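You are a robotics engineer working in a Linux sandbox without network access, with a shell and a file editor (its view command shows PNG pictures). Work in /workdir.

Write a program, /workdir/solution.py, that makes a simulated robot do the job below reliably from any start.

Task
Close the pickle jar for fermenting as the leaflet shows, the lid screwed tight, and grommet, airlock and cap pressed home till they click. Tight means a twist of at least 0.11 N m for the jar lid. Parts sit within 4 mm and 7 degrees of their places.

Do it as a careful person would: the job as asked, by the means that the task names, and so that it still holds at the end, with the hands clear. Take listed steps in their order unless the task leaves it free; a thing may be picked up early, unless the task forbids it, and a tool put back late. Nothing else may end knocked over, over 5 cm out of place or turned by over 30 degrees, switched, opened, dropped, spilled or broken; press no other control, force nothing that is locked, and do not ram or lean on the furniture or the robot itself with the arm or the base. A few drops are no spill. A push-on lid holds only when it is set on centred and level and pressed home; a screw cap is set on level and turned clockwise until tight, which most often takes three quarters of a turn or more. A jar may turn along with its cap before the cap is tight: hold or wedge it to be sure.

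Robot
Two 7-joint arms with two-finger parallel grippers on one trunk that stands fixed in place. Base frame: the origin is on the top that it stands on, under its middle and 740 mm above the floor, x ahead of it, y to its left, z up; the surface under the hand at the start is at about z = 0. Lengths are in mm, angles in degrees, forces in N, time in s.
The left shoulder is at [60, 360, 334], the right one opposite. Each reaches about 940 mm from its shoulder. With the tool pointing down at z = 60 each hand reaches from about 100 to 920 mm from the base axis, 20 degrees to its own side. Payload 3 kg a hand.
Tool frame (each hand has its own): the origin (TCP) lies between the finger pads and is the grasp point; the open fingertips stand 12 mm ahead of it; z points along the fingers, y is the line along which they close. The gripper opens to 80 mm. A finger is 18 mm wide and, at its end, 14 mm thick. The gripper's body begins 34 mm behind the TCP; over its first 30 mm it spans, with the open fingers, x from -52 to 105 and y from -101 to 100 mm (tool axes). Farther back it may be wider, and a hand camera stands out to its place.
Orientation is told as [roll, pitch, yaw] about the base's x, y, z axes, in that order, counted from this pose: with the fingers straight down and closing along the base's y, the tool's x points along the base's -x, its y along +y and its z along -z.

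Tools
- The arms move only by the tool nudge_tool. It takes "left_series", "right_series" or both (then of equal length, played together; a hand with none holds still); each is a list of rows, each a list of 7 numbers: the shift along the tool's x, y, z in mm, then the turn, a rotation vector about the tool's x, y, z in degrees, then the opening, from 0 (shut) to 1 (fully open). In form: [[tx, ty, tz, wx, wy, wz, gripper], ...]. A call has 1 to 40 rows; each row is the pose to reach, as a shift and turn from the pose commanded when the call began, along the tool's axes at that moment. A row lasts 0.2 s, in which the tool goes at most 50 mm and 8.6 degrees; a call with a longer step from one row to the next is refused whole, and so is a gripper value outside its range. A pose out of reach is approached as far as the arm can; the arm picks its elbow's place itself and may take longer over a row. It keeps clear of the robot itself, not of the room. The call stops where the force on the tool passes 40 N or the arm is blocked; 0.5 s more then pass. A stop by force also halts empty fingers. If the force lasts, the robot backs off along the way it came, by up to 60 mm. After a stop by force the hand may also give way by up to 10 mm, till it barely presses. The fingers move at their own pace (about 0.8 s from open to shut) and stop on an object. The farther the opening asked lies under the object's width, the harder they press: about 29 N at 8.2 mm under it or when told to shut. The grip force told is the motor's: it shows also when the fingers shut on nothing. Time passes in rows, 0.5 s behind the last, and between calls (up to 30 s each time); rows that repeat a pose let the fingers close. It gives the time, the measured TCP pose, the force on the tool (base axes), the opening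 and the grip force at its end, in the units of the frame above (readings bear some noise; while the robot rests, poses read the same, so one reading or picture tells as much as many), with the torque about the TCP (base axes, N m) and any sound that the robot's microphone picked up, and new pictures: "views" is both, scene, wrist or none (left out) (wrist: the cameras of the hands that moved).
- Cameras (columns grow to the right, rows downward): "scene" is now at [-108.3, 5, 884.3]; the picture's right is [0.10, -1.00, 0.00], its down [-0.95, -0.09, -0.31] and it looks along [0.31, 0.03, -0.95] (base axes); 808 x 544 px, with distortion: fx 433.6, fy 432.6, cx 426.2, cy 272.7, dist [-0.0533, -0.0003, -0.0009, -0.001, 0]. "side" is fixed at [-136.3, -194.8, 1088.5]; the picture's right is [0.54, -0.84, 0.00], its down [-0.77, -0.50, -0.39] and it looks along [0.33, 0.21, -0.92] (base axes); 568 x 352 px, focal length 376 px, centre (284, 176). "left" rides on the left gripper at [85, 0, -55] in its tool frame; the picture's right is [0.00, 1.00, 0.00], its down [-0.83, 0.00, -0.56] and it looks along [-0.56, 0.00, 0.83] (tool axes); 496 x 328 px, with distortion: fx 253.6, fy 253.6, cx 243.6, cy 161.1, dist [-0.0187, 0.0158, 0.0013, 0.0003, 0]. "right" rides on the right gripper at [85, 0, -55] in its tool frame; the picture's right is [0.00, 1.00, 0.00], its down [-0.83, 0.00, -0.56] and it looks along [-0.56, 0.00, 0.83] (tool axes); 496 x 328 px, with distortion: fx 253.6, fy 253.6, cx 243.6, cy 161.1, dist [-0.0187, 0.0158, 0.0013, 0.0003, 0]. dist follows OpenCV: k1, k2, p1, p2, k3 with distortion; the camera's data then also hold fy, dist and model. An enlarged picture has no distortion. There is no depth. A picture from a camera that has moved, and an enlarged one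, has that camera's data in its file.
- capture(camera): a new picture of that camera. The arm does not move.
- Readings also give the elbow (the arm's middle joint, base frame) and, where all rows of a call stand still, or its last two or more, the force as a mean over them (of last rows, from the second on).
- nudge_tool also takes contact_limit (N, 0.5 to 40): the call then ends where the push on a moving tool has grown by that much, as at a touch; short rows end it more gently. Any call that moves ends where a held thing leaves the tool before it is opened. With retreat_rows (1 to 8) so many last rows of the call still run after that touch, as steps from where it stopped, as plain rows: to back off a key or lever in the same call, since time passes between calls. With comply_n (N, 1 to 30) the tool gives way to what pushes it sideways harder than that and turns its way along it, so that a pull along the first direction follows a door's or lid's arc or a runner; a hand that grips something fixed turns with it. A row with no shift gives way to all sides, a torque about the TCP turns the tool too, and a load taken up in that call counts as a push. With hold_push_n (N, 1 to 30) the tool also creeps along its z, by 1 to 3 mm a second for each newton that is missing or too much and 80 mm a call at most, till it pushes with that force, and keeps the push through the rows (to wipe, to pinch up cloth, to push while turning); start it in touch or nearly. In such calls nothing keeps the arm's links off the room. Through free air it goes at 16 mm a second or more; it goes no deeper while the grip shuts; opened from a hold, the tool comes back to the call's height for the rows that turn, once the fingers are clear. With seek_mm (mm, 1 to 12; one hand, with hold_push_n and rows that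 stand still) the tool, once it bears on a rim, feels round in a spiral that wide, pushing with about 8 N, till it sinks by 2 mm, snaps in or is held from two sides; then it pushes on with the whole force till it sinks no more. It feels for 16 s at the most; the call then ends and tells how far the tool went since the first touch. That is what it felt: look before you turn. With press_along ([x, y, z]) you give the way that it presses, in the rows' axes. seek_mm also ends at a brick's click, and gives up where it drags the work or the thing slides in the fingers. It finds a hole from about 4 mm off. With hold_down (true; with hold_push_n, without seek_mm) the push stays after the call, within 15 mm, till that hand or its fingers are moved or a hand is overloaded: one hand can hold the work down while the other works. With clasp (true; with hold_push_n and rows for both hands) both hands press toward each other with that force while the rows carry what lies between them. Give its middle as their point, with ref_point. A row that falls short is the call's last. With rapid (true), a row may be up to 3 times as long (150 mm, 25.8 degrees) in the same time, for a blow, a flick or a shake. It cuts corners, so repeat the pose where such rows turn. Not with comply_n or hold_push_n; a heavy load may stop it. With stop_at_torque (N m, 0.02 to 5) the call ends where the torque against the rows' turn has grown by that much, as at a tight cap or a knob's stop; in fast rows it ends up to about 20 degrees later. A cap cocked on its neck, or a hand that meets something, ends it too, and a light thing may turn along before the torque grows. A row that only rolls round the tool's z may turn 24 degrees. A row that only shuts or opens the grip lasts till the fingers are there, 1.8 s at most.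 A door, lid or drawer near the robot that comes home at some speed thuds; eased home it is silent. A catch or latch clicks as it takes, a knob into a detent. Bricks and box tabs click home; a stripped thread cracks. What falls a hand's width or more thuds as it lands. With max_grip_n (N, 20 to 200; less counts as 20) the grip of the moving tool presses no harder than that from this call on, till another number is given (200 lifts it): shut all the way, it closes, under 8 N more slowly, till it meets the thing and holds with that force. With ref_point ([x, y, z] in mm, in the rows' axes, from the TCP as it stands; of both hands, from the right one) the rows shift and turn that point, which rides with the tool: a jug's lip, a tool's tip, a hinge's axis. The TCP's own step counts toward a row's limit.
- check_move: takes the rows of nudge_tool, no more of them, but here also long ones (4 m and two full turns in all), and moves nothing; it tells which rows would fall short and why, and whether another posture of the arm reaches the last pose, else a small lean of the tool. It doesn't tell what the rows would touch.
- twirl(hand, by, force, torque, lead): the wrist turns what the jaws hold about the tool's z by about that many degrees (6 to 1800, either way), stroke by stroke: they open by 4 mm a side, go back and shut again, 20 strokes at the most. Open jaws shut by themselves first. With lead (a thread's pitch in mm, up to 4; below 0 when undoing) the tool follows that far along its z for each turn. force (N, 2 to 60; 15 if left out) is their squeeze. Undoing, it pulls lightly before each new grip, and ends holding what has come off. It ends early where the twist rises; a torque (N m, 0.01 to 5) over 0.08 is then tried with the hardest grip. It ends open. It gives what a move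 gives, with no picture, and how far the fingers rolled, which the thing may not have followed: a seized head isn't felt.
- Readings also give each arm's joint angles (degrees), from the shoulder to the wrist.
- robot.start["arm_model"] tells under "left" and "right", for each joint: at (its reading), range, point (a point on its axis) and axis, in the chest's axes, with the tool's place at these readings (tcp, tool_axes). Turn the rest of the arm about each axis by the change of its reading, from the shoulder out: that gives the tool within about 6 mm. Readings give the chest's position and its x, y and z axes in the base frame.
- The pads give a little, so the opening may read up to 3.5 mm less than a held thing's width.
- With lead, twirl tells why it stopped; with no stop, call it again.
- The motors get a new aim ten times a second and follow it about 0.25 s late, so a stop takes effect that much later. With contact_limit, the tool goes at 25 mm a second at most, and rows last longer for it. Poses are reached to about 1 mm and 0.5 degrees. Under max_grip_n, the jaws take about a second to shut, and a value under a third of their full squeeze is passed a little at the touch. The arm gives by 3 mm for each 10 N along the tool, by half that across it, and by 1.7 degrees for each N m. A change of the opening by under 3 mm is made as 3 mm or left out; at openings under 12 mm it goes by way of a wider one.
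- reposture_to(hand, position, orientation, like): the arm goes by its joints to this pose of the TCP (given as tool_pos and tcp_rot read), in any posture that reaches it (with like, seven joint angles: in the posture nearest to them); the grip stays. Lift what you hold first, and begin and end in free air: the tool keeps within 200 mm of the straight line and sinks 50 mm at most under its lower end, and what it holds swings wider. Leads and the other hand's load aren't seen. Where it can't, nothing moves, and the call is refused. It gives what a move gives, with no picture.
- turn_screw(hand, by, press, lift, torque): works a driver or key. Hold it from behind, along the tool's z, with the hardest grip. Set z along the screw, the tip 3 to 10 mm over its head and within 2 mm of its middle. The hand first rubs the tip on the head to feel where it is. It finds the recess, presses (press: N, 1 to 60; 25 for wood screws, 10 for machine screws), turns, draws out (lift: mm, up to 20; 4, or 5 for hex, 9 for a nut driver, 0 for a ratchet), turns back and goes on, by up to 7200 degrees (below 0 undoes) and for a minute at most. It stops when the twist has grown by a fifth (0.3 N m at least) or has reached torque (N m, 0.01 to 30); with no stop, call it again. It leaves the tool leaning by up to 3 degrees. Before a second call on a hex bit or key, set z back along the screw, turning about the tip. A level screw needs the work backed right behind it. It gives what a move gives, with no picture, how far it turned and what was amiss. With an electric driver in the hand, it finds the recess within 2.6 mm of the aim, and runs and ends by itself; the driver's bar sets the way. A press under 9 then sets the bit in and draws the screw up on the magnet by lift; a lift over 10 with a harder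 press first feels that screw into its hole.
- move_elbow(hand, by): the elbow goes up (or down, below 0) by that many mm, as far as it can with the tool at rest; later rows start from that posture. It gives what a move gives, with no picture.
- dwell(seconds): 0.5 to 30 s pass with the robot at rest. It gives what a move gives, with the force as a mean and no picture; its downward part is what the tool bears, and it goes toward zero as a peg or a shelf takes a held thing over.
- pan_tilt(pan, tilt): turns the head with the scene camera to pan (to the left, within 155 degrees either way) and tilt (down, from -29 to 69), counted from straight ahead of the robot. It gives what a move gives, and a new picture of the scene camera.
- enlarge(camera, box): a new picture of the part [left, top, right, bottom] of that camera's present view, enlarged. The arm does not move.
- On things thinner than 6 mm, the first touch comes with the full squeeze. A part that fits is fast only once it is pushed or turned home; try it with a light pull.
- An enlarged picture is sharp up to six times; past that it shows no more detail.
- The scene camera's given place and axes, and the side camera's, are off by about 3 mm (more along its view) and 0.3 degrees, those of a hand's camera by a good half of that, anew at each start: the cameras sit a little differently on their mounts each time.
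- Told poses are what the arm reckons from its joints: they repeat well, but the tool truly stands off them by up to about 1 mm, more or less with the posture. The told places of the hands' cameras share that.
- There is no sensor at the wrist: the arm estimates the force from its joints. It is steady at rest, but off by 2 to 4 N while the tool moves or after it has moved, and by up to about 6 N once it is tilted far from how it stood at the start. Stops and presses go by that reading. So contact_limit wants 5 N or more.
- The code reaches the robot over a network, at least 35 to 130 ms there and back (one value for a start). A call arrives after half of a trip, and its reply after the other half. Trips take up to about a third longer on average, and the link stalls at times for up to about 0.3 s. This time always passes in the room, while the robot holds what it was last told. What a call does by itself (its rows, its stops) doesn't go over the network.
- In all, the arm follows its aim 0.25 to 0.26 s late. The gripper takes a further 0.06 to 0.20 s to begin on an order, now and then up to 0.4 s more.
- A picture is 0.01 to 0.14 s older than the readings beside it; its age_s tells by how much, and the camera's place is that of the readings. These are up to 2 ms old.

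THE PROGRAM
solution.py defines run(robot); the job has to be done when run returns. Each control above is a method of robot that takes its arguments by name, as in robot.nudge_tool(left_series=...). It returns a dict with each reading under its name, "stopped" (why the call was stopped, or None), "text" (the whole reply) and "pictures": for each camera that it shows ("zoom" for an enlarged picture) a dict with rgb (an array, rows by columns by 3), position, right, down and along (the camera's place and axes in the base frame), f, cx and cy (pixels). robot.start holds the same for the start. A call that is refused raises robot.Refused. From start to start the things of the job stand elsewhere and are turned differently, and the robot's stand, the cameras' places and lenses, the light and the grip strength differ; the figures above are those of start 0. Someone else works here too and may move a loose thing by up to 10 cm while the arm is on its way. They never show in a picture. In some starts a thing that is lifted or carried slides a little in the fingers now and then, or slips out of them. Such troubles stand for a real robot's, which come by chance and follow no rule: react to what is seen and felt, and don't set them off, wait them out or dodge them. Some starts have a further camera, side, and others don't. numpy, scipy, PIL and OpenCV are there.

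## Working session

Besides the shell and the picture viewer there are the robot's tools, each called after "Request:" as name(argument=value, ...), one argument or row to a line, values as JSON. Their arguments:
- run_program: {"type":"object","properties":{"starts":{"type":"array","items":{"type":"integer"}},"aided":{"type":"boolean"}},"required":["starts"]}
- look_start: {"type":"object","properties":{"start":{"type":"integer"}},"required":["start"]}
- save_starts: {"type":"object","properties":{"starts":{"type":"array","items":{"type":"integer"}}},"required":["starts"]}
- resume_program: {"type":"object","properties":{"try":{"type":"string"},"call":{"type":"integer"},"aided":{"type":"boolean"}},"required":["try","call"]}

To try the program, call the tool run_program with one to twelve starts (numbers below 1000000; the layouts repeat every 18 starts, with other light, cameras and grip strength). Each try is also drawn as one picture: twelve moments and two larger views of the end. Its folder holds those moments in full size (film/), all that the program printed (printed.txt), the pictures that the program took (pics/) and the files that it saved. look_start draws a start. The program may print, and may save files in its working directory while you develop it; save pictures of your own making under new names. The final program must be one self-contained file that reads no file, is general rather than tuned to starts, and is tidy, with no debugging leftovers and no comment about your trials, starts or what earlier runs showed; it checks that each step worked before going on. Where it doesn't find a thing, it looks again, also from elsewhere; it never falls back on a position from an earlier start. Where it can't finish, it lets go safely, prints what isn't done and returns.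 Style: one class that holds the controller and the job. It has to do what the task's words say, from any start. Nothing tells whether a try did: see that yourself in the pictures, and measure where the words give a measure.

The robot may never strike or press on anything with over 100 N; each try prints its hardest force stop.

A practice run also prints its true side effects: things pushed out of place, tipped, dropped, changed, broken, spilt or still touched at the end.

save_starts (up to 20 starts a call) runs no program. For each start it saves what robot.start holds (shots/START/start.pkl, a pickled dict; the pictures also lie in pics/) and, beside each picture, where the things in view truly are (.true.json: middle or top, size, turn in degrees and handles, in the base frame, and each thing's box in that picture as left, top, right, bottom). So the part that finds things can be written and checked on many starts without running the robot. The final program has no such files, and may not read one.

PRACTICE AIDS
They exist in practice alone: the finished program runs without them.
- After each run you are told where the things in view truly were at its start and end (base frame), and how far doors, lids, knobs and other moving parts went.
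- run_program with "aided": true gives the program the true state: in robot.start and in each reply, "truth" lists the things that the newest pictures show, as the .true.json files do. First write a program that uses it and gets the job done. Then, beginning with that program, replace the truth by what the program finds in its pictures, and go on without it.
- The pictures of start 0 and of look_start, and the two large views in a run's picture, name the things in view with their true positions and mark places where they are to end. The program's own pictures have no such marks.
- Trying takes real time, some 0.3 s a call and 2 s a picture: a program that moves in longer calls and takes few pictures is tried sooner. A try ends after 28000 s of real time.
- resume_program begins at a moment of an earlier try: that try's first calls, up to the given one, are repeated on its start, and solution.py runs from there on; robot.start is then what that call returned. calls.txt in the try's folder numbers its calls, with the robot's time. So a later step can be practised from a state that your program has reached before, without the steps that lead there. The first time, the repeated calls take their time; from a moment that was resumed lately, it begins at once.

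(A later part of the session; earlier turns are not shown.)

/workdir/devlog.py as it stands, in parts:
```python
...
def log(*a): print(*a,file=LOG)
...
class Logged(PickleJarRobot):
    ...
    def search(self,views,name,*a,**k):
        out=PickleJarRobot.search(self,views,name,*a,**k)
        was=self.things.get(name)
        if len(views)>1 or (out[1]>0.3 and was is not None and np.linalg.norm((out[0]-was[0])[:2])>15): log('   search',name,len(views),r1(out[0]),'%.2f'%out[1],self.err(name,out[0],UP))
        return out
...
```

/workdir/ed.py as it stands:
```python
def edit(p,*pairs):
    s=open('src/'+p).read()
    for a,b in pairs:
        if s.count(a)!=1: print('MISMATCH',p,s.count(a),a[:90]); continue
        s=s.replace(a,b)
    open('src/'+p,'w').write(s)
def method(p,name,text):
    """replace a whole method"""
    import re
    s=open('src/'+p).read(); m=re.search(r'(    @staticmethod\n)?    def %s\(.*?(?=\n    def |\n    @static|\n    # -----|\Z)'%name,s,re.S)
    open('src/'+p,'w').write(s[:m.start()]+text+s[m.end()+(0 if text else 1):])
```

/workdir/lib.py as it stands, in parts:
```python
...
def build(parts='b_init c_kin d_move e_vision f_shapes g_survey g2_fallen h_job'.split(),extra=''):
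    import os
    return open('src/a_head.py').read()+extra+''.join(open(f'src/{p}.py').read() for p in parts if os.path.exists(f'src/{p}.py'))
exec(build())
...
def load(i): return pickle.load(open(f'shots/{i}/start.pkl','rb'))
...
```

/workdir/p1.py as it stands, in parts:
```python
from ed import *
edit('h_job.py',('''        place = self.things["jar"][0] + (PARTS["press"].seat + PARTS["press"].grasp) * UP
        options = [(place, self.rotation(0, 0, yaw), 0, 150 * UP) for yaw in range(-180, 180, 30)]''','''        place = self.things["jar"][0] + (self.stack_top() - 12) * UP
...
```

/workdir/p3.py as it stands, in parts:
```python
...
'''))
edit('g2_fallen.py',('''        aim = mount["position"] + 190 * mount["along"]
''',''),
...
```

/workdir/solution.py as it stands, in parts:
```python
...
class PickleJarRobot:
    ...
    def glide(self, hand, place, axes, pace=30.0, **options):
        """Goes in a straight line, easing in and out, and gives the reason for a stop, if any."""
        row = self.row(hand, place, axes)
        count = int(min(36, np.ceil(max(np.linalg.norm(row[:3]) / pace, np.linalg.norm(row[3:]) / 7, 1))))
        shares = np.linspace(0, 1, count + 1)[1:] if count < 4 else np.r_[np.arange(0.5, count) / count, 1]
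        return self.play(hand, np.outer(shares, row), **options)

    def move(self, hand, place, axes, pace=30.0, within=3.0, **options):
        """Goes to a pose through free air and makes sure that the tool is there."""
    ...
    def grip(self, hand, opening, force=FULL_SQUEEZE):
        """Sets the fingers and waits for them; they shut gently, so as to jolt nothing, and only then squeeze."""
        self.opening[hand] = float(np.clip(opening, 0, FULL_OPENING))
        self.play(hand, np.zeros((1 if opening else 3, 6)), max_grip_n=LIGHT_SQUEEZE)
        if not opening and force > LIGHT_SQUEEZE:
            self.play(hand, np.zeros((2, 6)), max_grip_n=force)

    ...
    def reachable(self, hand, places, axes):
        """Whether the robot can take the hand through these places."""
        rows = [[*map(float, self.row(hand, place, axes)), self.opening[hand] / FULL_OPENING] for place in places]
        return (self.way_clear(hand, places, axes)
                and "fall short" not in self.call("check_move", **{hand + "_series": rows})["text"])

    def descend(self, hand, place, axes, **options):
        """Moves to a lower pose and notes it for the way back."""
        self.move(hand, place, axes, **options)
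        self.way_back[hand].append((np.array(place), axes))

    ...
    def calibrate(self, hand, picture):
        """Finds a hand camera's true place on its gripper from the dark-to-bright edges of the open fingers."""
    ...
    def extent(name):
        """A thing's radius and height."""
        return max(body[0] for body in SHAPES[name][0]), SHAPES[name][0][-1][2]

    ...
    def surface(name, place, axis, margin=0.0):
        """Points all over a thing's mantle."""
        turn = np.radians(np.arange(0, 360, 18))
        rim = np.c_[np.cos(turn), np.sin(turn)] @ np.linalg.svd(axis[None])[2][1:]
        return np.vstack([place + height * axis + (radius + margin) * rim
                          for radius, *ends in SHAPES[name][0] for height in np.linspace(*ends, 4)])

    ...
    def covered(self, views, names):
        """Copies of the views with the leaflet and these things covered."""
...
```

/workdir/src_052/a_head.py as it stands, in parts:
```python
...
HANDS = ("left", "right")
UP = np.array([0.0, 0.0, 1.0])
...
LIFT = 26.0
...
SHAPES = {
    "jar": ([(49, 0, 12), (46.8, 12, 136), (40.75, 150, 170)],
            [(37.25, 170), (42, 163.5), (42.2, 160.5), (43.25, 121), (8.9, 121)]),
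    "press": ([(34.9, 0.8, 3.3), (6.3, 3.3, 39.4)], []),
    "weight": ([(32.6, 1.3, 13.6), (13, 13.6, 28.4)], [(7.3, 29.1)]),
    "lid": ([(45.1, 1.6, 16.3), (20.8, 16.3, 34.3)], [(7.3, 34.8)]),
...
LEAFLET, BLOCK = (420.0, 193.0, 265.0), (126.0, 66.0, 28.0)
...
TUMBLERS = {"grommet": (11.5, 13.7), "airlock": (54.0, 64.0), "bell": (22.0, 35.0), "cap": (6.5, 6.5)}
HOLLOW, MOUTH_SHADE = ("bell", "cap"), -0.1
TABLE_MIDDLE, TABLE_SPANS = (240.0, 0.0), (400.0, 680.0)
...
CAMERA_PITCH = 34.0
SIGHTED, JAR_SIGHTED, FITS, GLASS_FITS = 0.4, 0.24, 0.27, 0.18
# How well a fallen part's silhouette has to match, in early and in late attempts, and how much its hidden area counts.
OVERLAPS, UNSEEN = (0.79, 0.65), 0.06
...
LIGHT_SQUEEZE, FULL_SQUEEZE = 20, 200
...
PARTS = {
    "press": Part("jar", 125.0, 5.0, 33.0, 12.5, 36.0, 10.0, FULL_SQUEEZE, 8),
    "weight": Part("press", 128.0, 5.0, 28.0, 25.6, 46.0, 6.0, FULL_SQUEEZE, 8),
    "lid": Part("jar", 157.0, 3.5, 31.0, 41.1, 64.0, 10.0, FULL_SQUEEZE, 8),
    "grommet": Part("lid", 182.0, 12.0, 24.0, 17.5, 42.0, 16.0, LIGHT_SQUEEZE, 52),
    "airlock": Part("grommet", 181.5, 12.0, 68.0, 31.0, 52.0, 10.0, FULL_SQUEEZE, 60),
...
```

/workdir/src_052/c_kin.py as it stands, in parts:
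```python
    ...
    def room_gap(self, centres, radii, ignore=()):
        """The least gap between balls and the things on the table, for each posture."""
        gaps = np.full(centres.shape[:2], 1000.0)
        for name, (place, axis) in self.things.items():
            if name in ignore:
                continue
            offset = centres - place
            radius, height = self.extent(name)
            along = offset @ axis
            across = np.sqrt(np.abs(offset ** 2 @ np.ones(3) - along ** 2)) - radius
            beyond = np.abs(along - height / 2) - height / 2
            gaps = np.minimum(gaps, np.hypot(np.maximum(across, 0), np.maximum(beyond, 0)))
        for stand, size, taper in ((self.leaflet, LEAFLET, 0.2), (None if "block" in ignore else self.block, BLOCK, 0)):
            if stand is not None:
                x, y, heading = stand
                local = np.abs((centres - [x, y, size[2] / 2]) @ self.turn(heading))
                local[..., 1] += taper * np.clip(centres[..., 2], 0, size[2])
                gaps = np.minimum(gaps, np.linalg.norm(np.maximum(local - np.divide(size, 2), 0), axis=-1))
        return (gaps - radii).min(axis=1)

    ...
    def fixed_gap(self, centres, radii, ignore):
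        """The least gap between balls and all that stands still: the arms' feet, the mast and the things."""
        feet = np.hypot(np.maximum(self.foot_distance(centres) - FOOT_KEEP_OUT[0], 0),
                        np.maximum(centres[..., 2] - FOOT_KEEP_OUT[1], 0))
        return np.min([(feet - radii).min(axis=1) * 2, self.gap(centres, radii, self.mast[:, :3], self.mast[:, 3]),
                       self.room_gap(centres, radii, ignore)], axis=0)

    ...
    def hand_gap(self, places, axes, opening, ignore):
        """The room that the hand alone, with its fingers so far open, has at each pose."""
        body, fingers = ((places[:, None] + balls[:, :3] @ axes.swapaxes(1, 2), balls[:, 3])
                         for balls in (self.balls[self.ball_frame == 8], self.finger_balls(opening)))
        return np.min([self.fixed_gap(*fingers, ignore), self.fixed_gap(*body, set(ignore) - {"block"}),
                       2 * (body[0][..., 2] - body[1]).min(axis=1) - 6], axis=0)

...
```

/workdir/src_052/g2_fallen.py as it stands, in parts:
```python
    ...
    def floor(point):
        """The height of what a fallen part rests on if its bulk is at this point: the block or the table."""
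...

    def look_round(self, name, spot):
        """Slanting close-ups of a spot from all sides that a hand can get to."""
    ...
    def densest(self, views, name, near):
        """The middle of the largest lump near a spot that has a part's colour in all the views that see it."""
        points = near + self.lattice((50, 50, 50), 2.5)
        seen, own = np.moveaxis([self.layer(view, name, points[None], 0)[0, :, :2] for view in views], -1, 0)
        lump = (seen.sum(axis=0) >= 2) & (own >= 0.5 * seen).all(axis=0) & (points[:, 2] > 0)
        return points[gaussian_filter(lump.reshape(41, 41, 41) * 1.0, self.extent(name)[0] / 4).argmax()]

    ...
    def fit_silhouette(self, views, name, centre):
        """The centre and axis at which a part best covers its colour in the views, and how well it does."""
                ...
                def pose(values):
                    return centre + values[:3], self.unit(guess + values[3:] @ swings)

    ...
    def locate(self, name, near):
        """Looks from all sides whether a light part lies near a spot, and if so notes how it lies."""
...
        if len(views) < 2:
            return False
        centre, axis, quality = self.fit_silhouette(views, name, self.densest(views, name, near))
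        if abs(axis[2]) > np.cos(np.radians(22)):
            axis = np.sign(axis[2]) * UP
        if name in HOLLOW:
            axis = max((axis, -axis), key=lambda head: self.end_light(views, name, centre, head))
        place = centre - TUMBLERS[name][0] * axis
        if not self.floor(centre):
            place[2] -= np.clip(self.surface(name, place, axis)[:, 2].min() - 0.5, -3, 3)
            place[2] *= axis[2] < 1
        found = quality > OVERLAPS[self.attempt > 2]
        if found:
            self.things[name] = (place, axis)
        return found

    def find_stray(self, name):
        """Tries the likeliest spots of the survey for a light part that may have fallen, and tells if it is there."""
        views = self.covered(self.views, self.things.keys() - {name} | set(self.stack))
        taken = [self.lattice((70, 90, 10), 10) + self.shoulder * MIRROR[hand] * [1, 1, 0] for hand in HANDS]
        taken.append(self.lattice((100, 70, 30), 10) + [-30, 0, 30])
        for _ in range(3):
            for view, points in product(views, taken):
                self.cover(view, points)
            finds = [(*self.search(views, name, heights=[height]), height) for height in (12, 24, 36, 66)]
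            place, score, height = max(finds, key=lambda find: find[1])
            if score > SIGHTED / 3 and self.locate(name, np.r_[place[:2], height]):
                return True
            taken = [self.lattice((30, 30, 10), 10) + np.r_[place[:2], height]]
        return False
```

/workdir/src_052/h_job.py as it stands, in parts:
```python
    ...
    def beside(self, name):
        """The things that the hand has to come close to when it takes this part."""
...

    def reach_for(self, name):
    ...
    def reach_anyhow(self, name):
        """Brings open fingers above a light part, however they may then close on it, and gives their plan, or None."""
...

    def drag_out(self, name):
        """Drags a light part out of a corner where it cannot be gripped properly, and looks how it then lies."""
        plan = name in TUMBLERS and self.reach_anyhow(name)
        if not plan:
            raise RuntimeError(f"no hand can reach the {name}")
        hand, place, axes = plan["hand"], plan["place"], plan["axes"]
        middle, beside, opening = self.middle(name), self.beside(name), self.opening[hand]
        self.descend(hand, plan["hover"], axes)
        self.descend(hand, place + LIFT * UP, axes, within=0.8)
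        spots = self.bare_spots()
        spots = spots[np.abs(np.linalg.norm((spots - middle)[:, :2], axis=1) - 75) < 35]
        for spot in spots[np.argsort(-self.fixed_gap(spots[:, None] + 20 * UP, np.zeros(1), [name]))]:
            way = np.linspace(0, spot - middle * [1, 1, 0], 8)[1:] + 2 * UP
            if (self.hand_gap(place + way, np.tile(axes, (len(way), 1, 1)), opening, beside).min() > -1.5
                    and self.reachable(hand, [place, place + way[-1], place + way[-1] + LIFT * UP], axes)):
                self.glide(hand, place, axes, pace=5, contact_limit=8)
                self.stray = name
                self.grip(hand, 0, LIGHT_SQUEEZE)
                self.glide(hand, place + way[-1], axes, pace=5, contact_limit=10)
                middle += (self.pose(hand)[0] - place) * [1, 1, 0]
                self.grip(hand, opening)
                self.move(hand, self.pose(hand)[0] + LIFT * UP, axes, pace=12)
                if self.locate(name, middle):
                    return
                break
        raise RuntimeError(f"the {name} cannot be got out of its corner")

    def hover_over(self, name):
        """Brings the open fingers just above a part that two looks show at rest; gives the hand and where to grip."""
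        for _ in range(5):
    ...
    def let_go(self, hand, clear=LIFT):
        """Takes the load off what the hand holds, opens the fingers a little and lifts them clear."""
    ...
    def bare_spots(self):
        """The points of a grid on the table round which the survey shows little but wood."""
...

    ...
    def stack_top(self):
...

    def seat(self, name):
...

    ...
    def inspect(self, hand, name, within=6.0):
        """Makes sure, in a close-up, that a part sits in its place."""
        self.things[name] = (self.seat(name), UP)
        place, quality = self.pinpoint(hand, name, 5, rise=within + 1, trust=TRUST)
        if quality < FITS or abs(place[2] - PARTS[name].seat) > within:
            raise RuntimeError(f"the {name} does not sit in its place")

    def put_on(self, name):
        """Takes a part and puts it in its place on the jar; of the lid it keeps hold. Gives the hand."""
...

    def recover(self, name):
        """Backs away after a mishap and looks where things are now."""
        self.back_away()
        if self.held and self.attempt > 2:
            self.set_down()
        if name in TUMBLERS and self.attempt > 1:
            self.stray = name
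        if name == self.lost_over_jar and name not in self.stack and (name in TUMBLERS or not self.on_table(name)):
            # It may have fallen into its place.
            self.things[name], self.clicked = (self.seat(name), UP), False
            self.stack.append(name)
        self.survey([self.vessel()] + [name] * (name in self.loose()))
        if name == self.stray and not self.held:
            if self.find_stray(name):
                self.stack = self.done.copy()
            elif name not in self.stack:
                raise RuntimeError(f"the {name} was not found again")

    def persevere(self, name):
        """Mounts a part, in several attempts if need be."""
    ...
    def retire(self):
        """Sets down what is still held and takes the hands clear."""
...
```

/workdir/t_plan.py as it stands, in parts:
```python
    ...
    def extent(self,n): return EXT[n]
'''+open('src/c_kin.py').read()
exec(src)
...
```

```bash
cd /workdir && cat > /tmp/x.py <<'E'
from ed import *
edit('a_head.py',
('''SIGHTED, JAR_SIGHTED, FITS, GLASS_FITS = 0.4, 0.24, 0.27, 0.18
''','''SIGHTED, JAR_SIGHTED, FITS, GLASS_FITS, PLAINLY_FITS = 0.4, 0.24, 0.27, 0.18, 0.45
'''),
('''HOLLOW, MOUTH_SHADE''','''# What a fallen part may rest on, apart from the table: the block, the lid's shoulder and the lid's boss.
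FLOORS = (BLOCK[2], 173.3, 191.3)
HOLLOW, MOUTH_SHADE'''))
edit('c_kin.py',
('''            offset = centres - place
            radius, height = self.extent(name)
            along = offset @ axis
            across = np.sqrt(np.abs(offset ** 2 @ np.ones(3) - along ** 2)) - radius
            beyond = np.abs(along - height / 2) - height / 2
            gaps = np.minimum(gaps, np.hypot(np.maximum(across, 0), np.maximum(beyond, 0)))
''','''            offset = centres - place
            along = offset @ axis
            across = np.sqrt(np.abs(offset ** 2 @ np.ones(3) - along ** 2))
            for radius, *_, height in SHAPES[name][0] if name == "lid" else [self.extent(name)]:
                beyond = np.abs(along - height / 2) - height / 2
                gaps = np.minimum(gaps, np.hypot(np.maximum(across - radius, 0), np.maximum(beyond, 0)))
'''))
edit('g2_fallen.py',
('''if its bulk is at this point: the block or the table."""
        return BLOCK[2] * (point[2] > BLOCK[2] + 1)
''','''if its bulk is at this point."""
        return max((floor for floor in FLOORS if point[2] > floor + 1), default=0)
'''),
('''        views = self.covered(self.look_round(name, near), self.things.keys() - {name})
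        if len(views) < 2:
            return False
        centre, axis, quality = self.fit_silhouette(views, name, self.densest(views, name, near))
''','''        beneath = ["jar", *self.stack] if self.floor(near) > BLOCK[2] else []
        views = self.covered(self.look_round(name, near), self.things.keys() - {name, *beneath})
        if len(views) < 2:
            return False
        lump = self.densest(views, name, near)
        centre, axis, quality = self.fit_silhouette(views, name, lump)
'''),
('''        found = quality > OVERLAPS[self.attempt > 2]
''','''        # A dark hole looks much like a part that has sunk into it.
        proud = self.surface(name, place, axis)[:, 2].max() - self.floor(lump)
        found = quality > OVERLAPS[self.attempt > 2] and (proud > 5 or name != "grommet")
'''),
('''    def find_stray(self, name):
''','''    def find_on_jar(self, name):
        """Tells if a light part is on the closed jar, whether in its place or fallen onto the lid."""
        return name != "airlock" and self.locate(name, np.r_[self.seat(name)[:2], FLOORS[2] / 2 + self.stack_top() / 2 + 5])

    def find_on_table(self, name):
'''))
edit('h_job.py',
('''        return (name, "block") if name in TUMBLERS and self.floor(self.middle(name)) else (name,)
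''','''        return (name, "block") if name in TUMBLERS and self.floor(self.middle(name)) == BLOCK[2] else (name,)
'''),
('''        if quality < FITS or abs(place[2] - PARTS[name].seat) > within:
''','''        if quality < (PLAINLY_FITS if name in ("grommet", "cap") else FITS) or abs(place[2] - PARTS[name].seat) > within:
'''),
('''        if name == self.stray and not self.held:
            if self.find_stray(name):
                self.stack = self.done.copy()
            elif name not in self.stack:
''','''        if name == self.stray and not self.held:
            searches = [self.find_on_jar, self.find_on_table]
            if any(search(name) for search in (searches if name in self.stack else searches[::-1])):
                self.stack = self.done + [name] * self.in_place(name)
            elif name not in self.stack:
'''),
('''    def recover(self, name):
''','''    def in_place(self, name):
        """Whether a light part, as it was last seen, stands in its place on the jar, pressed home or not."""
        miss, upright = self.middle(name) - self.seat(name) - TUMBLERS[name][0] * UP, self.things[name][1][2]
        return bool(np.hypot(*miss[:2]) < 4.5 and -5 < miss[2] < PARTS[name].leeway + 2
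                    and (abs(upright) if name in HOLLOW else upright) > 0.99)

    def recover(self, name):
'''),
('''        self.things[name] = (self.seat(name), UP)
        self.stack.append(name)
        if name != "lid":
            self.let_go(hand, 50)
        return hand
''','''        self.things[name], held = (self.seat(name), UP), self.held
        self.stack.append(name)
        if name != "lid":
            self.let_go(hand, 50)
        if name == "grommet":
            # Rubber may cling to a pad; shutting the fingers again tells that, and takes it back.
            self.grip(hand, 0, LIGHT_SQUEEZE)
            if self.reading[hand + "_width"] > 8:
                self.held = held
                del self.things[self.stack.pop()]
                raise RuntimeError("the grommet clings to a finger")
        return hand
'''))
method('h_job.py','drag_out','''    def drag_out(self, name):
        """Drags a light part out of a corner where it cannot be gripped properly, and looks how it then lies."""
        plan = name in TUMBLERS and self.reach_anyhow(name)
        if not plan:
            raise RuntimeError(f"no hand can reach the {name}")
        hand, place, axes = plan["hand"], plan["place"], plan["axes"]
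        middle, beside, opening = self.middle(name), self.beside(name), self.opening[hand]
        self.descend(hand, plan["hover"], axes)
        self.descend(hand, place + LIFT * UP, axes, within=0.8)
        spots, drop = self.bare_spots(), self.floor(middle) * UP
        spots = spots[np.abs(np.linalg.norm((spots - middle)[:, :2], axis=1) - 75 - drop[2] / 3) < 35]
        for spot in spots[np.argsort(-self.fixed_gap(spots[:, None] + 20 * UP, np.zeros(1), [name]))]:
            aside = place + spot - middle * [1, 1, 0] + 2 * UP
            way = np.r_[np.linspace(place + 2 * UP, aside, 8)[1:], np.linspace(aside, aside - drop, 8)]
            if (self.hand_gap(way, np.tile(axes, (len(way), 1, 1)), opening, beside).min() > -1.5
                    and self.reachable(hand, [place, aside, aside - drop, aside + LIFT * UP], axes)):
                self.glide(hand, place, axes, pace=5, contact_limit=8)
                self.stray = name
                self.grip(hand, 0, LIGHT_SQUEEZE)
                if not self.glide(hand, aside, axes, pace=5, contact_limit=10):
                    self.glide(hand, aside - drop, axes, pace=5, contact_limit=8)
                end = self.pose(hand)[0]
                self.grip(hand, opening)
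                self.move(hand, end + drop + LIFT * UP, axes, pace=12)
                if self.locate(name, middle + end - place):
                    return
                break
        raise RuntimeError(f"the {name} cannot be got out of its corner")
''')
E
PYTHONPATH=. python3 /tmp/x.py; grep -n find_stray src/*.py *.py | head
cat > res2.py <<'E'
import sys,lib
start,exp=sys.argv[1:3]
pre=f'''
class Proxy:
    def __init__(s,r): s.r=r; s.start=pickle.load(open('/workdir/shots/{start}/start.pkl','rb'))
    def __getattr__(s,k): return getattr(s.r,k)
def resumed(robot):
    j=Logged(Proxy(robot))
    for h in HANDS: j.calibrate(h,j.robot.start['pictures'][h])
    j.reading=robot.start
    for h in HANDS: j.opening[h]=robot.start[h+'_width']
    return j
'''
open('solution.py','w').write(lib.build()+open('devlog.py').read()+pre+open(exp).read())
E
cat > x1.py <<'E'
def run(robot):
    j=resumed(robot); t0=time.time()
    try:
        jar=np.array([139.,47,0]); j.things['jar']=(jar,UP)
        for n in ('press','weight','lid','grommet'): j.things[n]=(np.r_[jar[:2],PARTS[n].seat],UP); j.stack.append(n)
        j.done=j.stack[:3]; j.stray='grommet'; j.leaflet=(424,283,88); j.block=np.array([295.,-137,113])
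        j.things.update(airlock=(np.array([307.,-164,8]),UP),bell=(np.array([256.,333,0]),UP),cap=(np.array([58.,-163,0]),UP))
        j.persevere('grommet'); print('grommet ok',j.attempt,j.clicked); j.done.append('grommet')
        j.persevere('airlock'); j.done.append('airlock')
        for name in ('bell','cap'):
            j.persevere(name); j.attempt=1
            print(name,'seated: found',j.find_on_jar(name),j.in_place(name),j.things[name]); j.things[name]=(j.seat(name),UP); j.done.append(name)
        j.retire()
    except Exception: log(traceback.format_exc()); print(traceback.format_exc()[-500:])
    print('real',round(time.time()-t0))
E
python3 res2.py 1011 x1.py; python3 -c "import solution"; rm -f log.txt
```

```text
sol_052.py:1137:    def find_stray(self, name):
sol_052.py:1688:            if self.find_stray(name):
solution.py:1137:    def find_stray(self, name):
solution.py:1688:            if self.find_stray(name):
```

Request:
resume_program(
  try="052_start1011",
  call=228,
  aided=true,
)

```text
start 1011: the program ran to its end; ended at 1228 s after 514 calls; force stops 0; side effects: none; picture: runs/054_start1011/film.png
truly, at the start (base frame, mm): pickle jar middle [140.0, 48.0, 85.0], turned -72.0 degrees; pickle press middle [248.0, 177.0, 20.0], turned -100.0 degrees; stoneware weight middle [185.0, -183.0, 15.0], turned -102.0 degrees; airlock bell middle [256.0, 333.0, 22.0], turned -62.0 degrees; jar lid middle [13.0, 197.0, 17.0], turned -108.0 degrees; rubber grommet middle [282.0, -107.0, 29.0], turned -67.0 degrees; airlock middle [307.0, -164.0, 49.0], turned -67.0 degrees; dust cap middle [58.0, -163.0, 7.0], turned -64.0 degrees; leaflet middle [424.0, 283.0, 133.0], turned -92.0 degrees
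truly, at the end (base frame, mm): pickle jar middle [140.0, 48.0, 85.0], turned -72.0 degrees; pickle press middle [251.0, 175.0, 20.0], turned -92.0 degrees; stoneware weight middle [141.0, 50.0, 140.0], turned -134.0 degrees; airlock bell middle [140.0, 49.0, 239.0], turned 21.0 degrees; jar lid middle [140.0, 48.0, 174.0], turned 95.0 degrees; rubber grommet middle [140.0, 48.0, 192.0], turned -93.0 degrees; airlock middle [140.0, 48.0, 222.0], turned -75.0 degrees; dust cap middle [140.0, 48.0, 260.0], turned -58.0 degrees
grommet ok 2 False
bell seated: found False True (array([139.6505519 ,  47.99991363, 217.5       ]), array([0., 0., 1.]))
cap seated: found True True (array([139.4669343 ,  48.52754518, 253.25754736]), array([0., 0., 1.]))
real 2133
```

```bash
cd /workdir && ls && wc -l src/*.py && ls runs | tail -15 && grep -n -E "LOCATE|SIL|!!|grommet" runs/054_start1011/log.txt | head -60
```

```text
base.py
bound.pkl
devlog.py
e.py
e2.py
e3.py
e4.py
e5.py
e6.py
e_physics.py
ed.py
final.sh
kin.py
leaf5.pkl
lib.py
loc_a.pkl
loc_b.pkl
loc_c.pkl
mc_0.pkl
mc_1.pkl
mk.sh
mkres.py
p1.py
p2.py
p3.py
p4.py
pics
res2.py
runs
sheet.py
shots
sol_052.py
solution.py
src
src_018
src_020
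src_021
src_023
src_034
src_044
src_048
src_050
src_052
start0
t.py
t2.py
t3.py
t4.py
t5.py
t_5.py
t_77.py
t_92.py
t_bell.py
t_cal.py
t_chain.py
t_col.py
t_dbg.py
t_drop.py
t_drop2.py
t_drop3.py
t_edge.py
t_find.py
t_fit.py
t_free.py
t_free2.py
t_leaf.py
t_leaf10.py
t_leaf11.py
t_leaf2.py
t_leaf3.py
t_leaf4.py
t_leaf5.py
t_leaf6.py
t_leaf7.py
t_leaf8.py
t_leaf9.py
t_loc.py
t_loc2.py
t_loc3.py
t_lostlid.py
t_mc.py
t_mc2.py
t_mover.py
t_plan.py
t_pred.py
t_press.py
t_press2.py
t_press3.py
t_prof.py
t_pv.py
t_r2.py
t_r3.py
t_r4.py
t_reach.py
t_rec.py
t_refit.py
t_round.py
t_shape.py
t_show.py
t_slant.py
t_stats.py
t_table.py
t_terms.py
t_terms2.py
t_view.py
t_why.py
v
x.py
x1.py
x2.py
x3.py
x4.py
x5.py
x6.py
x7.py
x8.py
x9.py
xb.py
  139 src/a_head.py
   37 src/b_init.py
  215 src/c_kin.py
  138 src/d_move.py
   86 src/e_vision.py
  103 src/f_shapes.py
  136 src/g2_fallen.py
  306 src/g_survey.py
  592 src/h_job.py
 1752 total
051_start7
051_start9
052_start1000
052_start1001
052_start1002
052_start1003
052_start1004
052_start1005
052_start1006
052_start1007
052_start1008
052_start1009
052_start1010
052_start1011
054_start1011
1:== mount grommet
9:== tamp grommet
16:== inspect right grommet
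17:   FIT003 grommet [139.4, 47.6, 182.1] moved [-0.6, 0.5, 0.1] lean 0.0 q 0.68 err [-0.6, -0.4, -0.4] tilt 0
42:== inspect right grommet
43:   FIT004 grommet [139.5, 47.8, 182.3] moved [-0.5, 0.7, 0.3] lean 0.0 q 0.68 err [-0.5, -0.2, -0.2] tilt 0
44:!! mount RuntimeError('the grommet has not clicked home')
45:== recover grommet
77:   SIL013 grommet 4 views [138.0, 47.7, 193.4] [139.3, 48.3, 193.6] tilt 2 q 0.95
78:   LOCATE grommet True [143.0, 50.2, 200.9] tilt 0 err [-0.7, 0.3, -0.4] tilt 0
79:== mount grommet
86:== tamp grommet
93:== inspect right grommet
94:   FIT016 grommet [139.3, 47.5, 182.1] moved [-0.1, 0.5, 0.1] lean 0.0 q 0.68 err [-0.7, -0.5, -0.4] tilt 0
117:== inspect right grommet
118:   FIT017 grommet [139.5, 48.0, 182.3] moved [0.0, 0.9, 0.3] lean 0.0 q 0.68 err [-0.5, 0.0, -0.2] tilt 0
119:!! mount RuntimeError('the grommet has not clicked home')
120:== recover grommet
156:   SIL029 grommet 4 views [139.0, 49.1, 193.4] [139.0, 48.5, 193.7] tilt 5 q 0.66
157:   LOCATE grommet False [141.5, 49.1, 200.9] [140.0, 48.0, 192.0] 0
158:   search grommet 7 [90.0, -20.0, 19.0] 0.19 err [-50.0, -68.0, -163.5] tilt 0
159:   search grommet 7 [87.5, -20.0, 19.0] 0.20 err [-52.5, -68.0, -163.5] tilt 0
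160:   search grommet 7 [85.0, -17.5, 19.0] 0.23 err [-55.0, -65.5, -163.5] tilt 0
161:   search grommet 7 [77.5, -15.0, 19.0] 0.38 err [-62.5, -63.0, -163.5] tilt 0
183:   SIL033 grommet 3 views [45.0, -17.5, 88.5] [45.0, -17.5, 88.5] tilt 73 q 0.00
184:   LOCATE grommet False [77.5, -15.0, 66.0] [140.0, 48.0, 192.0] 0
185:   search grommet 7 [420.0, -622.5, 19.0] 0.19 err [280.0, -670.5, -163.5] tilt 0
186:   search grommet 7 [637.5, -317.5, 19.0] 0.20 err [497.5, -365.5, -163.5] tilt 0
187:   search grommet 7 [630.0, -315.0, 19.0] 0.19 err [490.0, -363.0, -163.5] tilt 0
188:   search grommet 7 [640.0, 110.0, 19.0] 0.21 err [500.0, 62.0, -163.5] tilt 0
211:   SIL037 grommet 3 views [620.0, 120.0, 116.0] [611.4, 157.4, 147.2] tilt 132 q 0.35
212:   LOCATE grommet False [640.0, 110.0, 66.0] [140.0, 48.0, 192.0] 0
213:   search grommet 7 [420.0, -622.5, 19.0] 0.19 err [280.0, -670.5, -163.5] tilt 0
214:   search grommet 7 [637.5, -317.5, 19.0] 0.20 err [497.5, -365.5, -163.5] tilt 0
215:   search grommet 7 [630.0, -315.0, 19.0] 0.19 err [490.0, -363.0, -163.5] tilt 0
216:   search grommet 7 [400.0, -585.0, 19.0] 0.19 err [260.0, -633.0, -163.5] tilt 0
238:   SIL041 grommet 3 views [587.5, -367.5, -26.0] [587.5, -367.5, -26.0] tilt 73 q 0.00
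239:   LOCATE grommet False [637.5, -317.5, 24.0] [140.0, 48.0, 192.0] 0
240:== mount grommet
247:== tamp grommet
254:== inspect right grommet
255:   FIT044 grommet [139.6, 48.1, 181.9] moved [0.6, 0.2, -0.1] lean 0.0 q 0.71 err [-0.4, 0.1, -0.6] tilt 0
280:== inspect right grommet
281:   FIT045 grommet [139.6, 48.0, 182.0] moved [0.6, 0.1, 0.0] lean 0.0 q 0.72 err [-0.4, -1.0, -0.5] tilt 0
307:   FIT054 grommet [140.0, 48.0, 182.0] moved [-0.2, 0.2, 0.0] lean 0.0 q 0.66 err [-0.0, -1.0, -0.5] tilt 0
309:   FIT055 grommet [140.0, 48.2, 182.0] moved [0.0, 0.1, 0.0] lean 0.0 q 0.63 err [-0.0, -0.8, -0.5] tilt 0
406:   SIL076 bell 4 views [139.7, 48.0, 259.9] [127.0, 49.8, 261.6] tilt 119 q 0.23
409:   LOCATE bell False [139.7, 48.0, 232.4] [140.0, 49.0, 239.0] 0
512:   SIL097 cap 4 views [139.7, 48.0, 258.6] [139.5, 48.5, 259.8] tilt 179 q 0.95
515:   LOCATE cap True [139.7, 48.0, 233.6] tilt 0 err [-0.5, 0.5, -0.2] tilt 0
```

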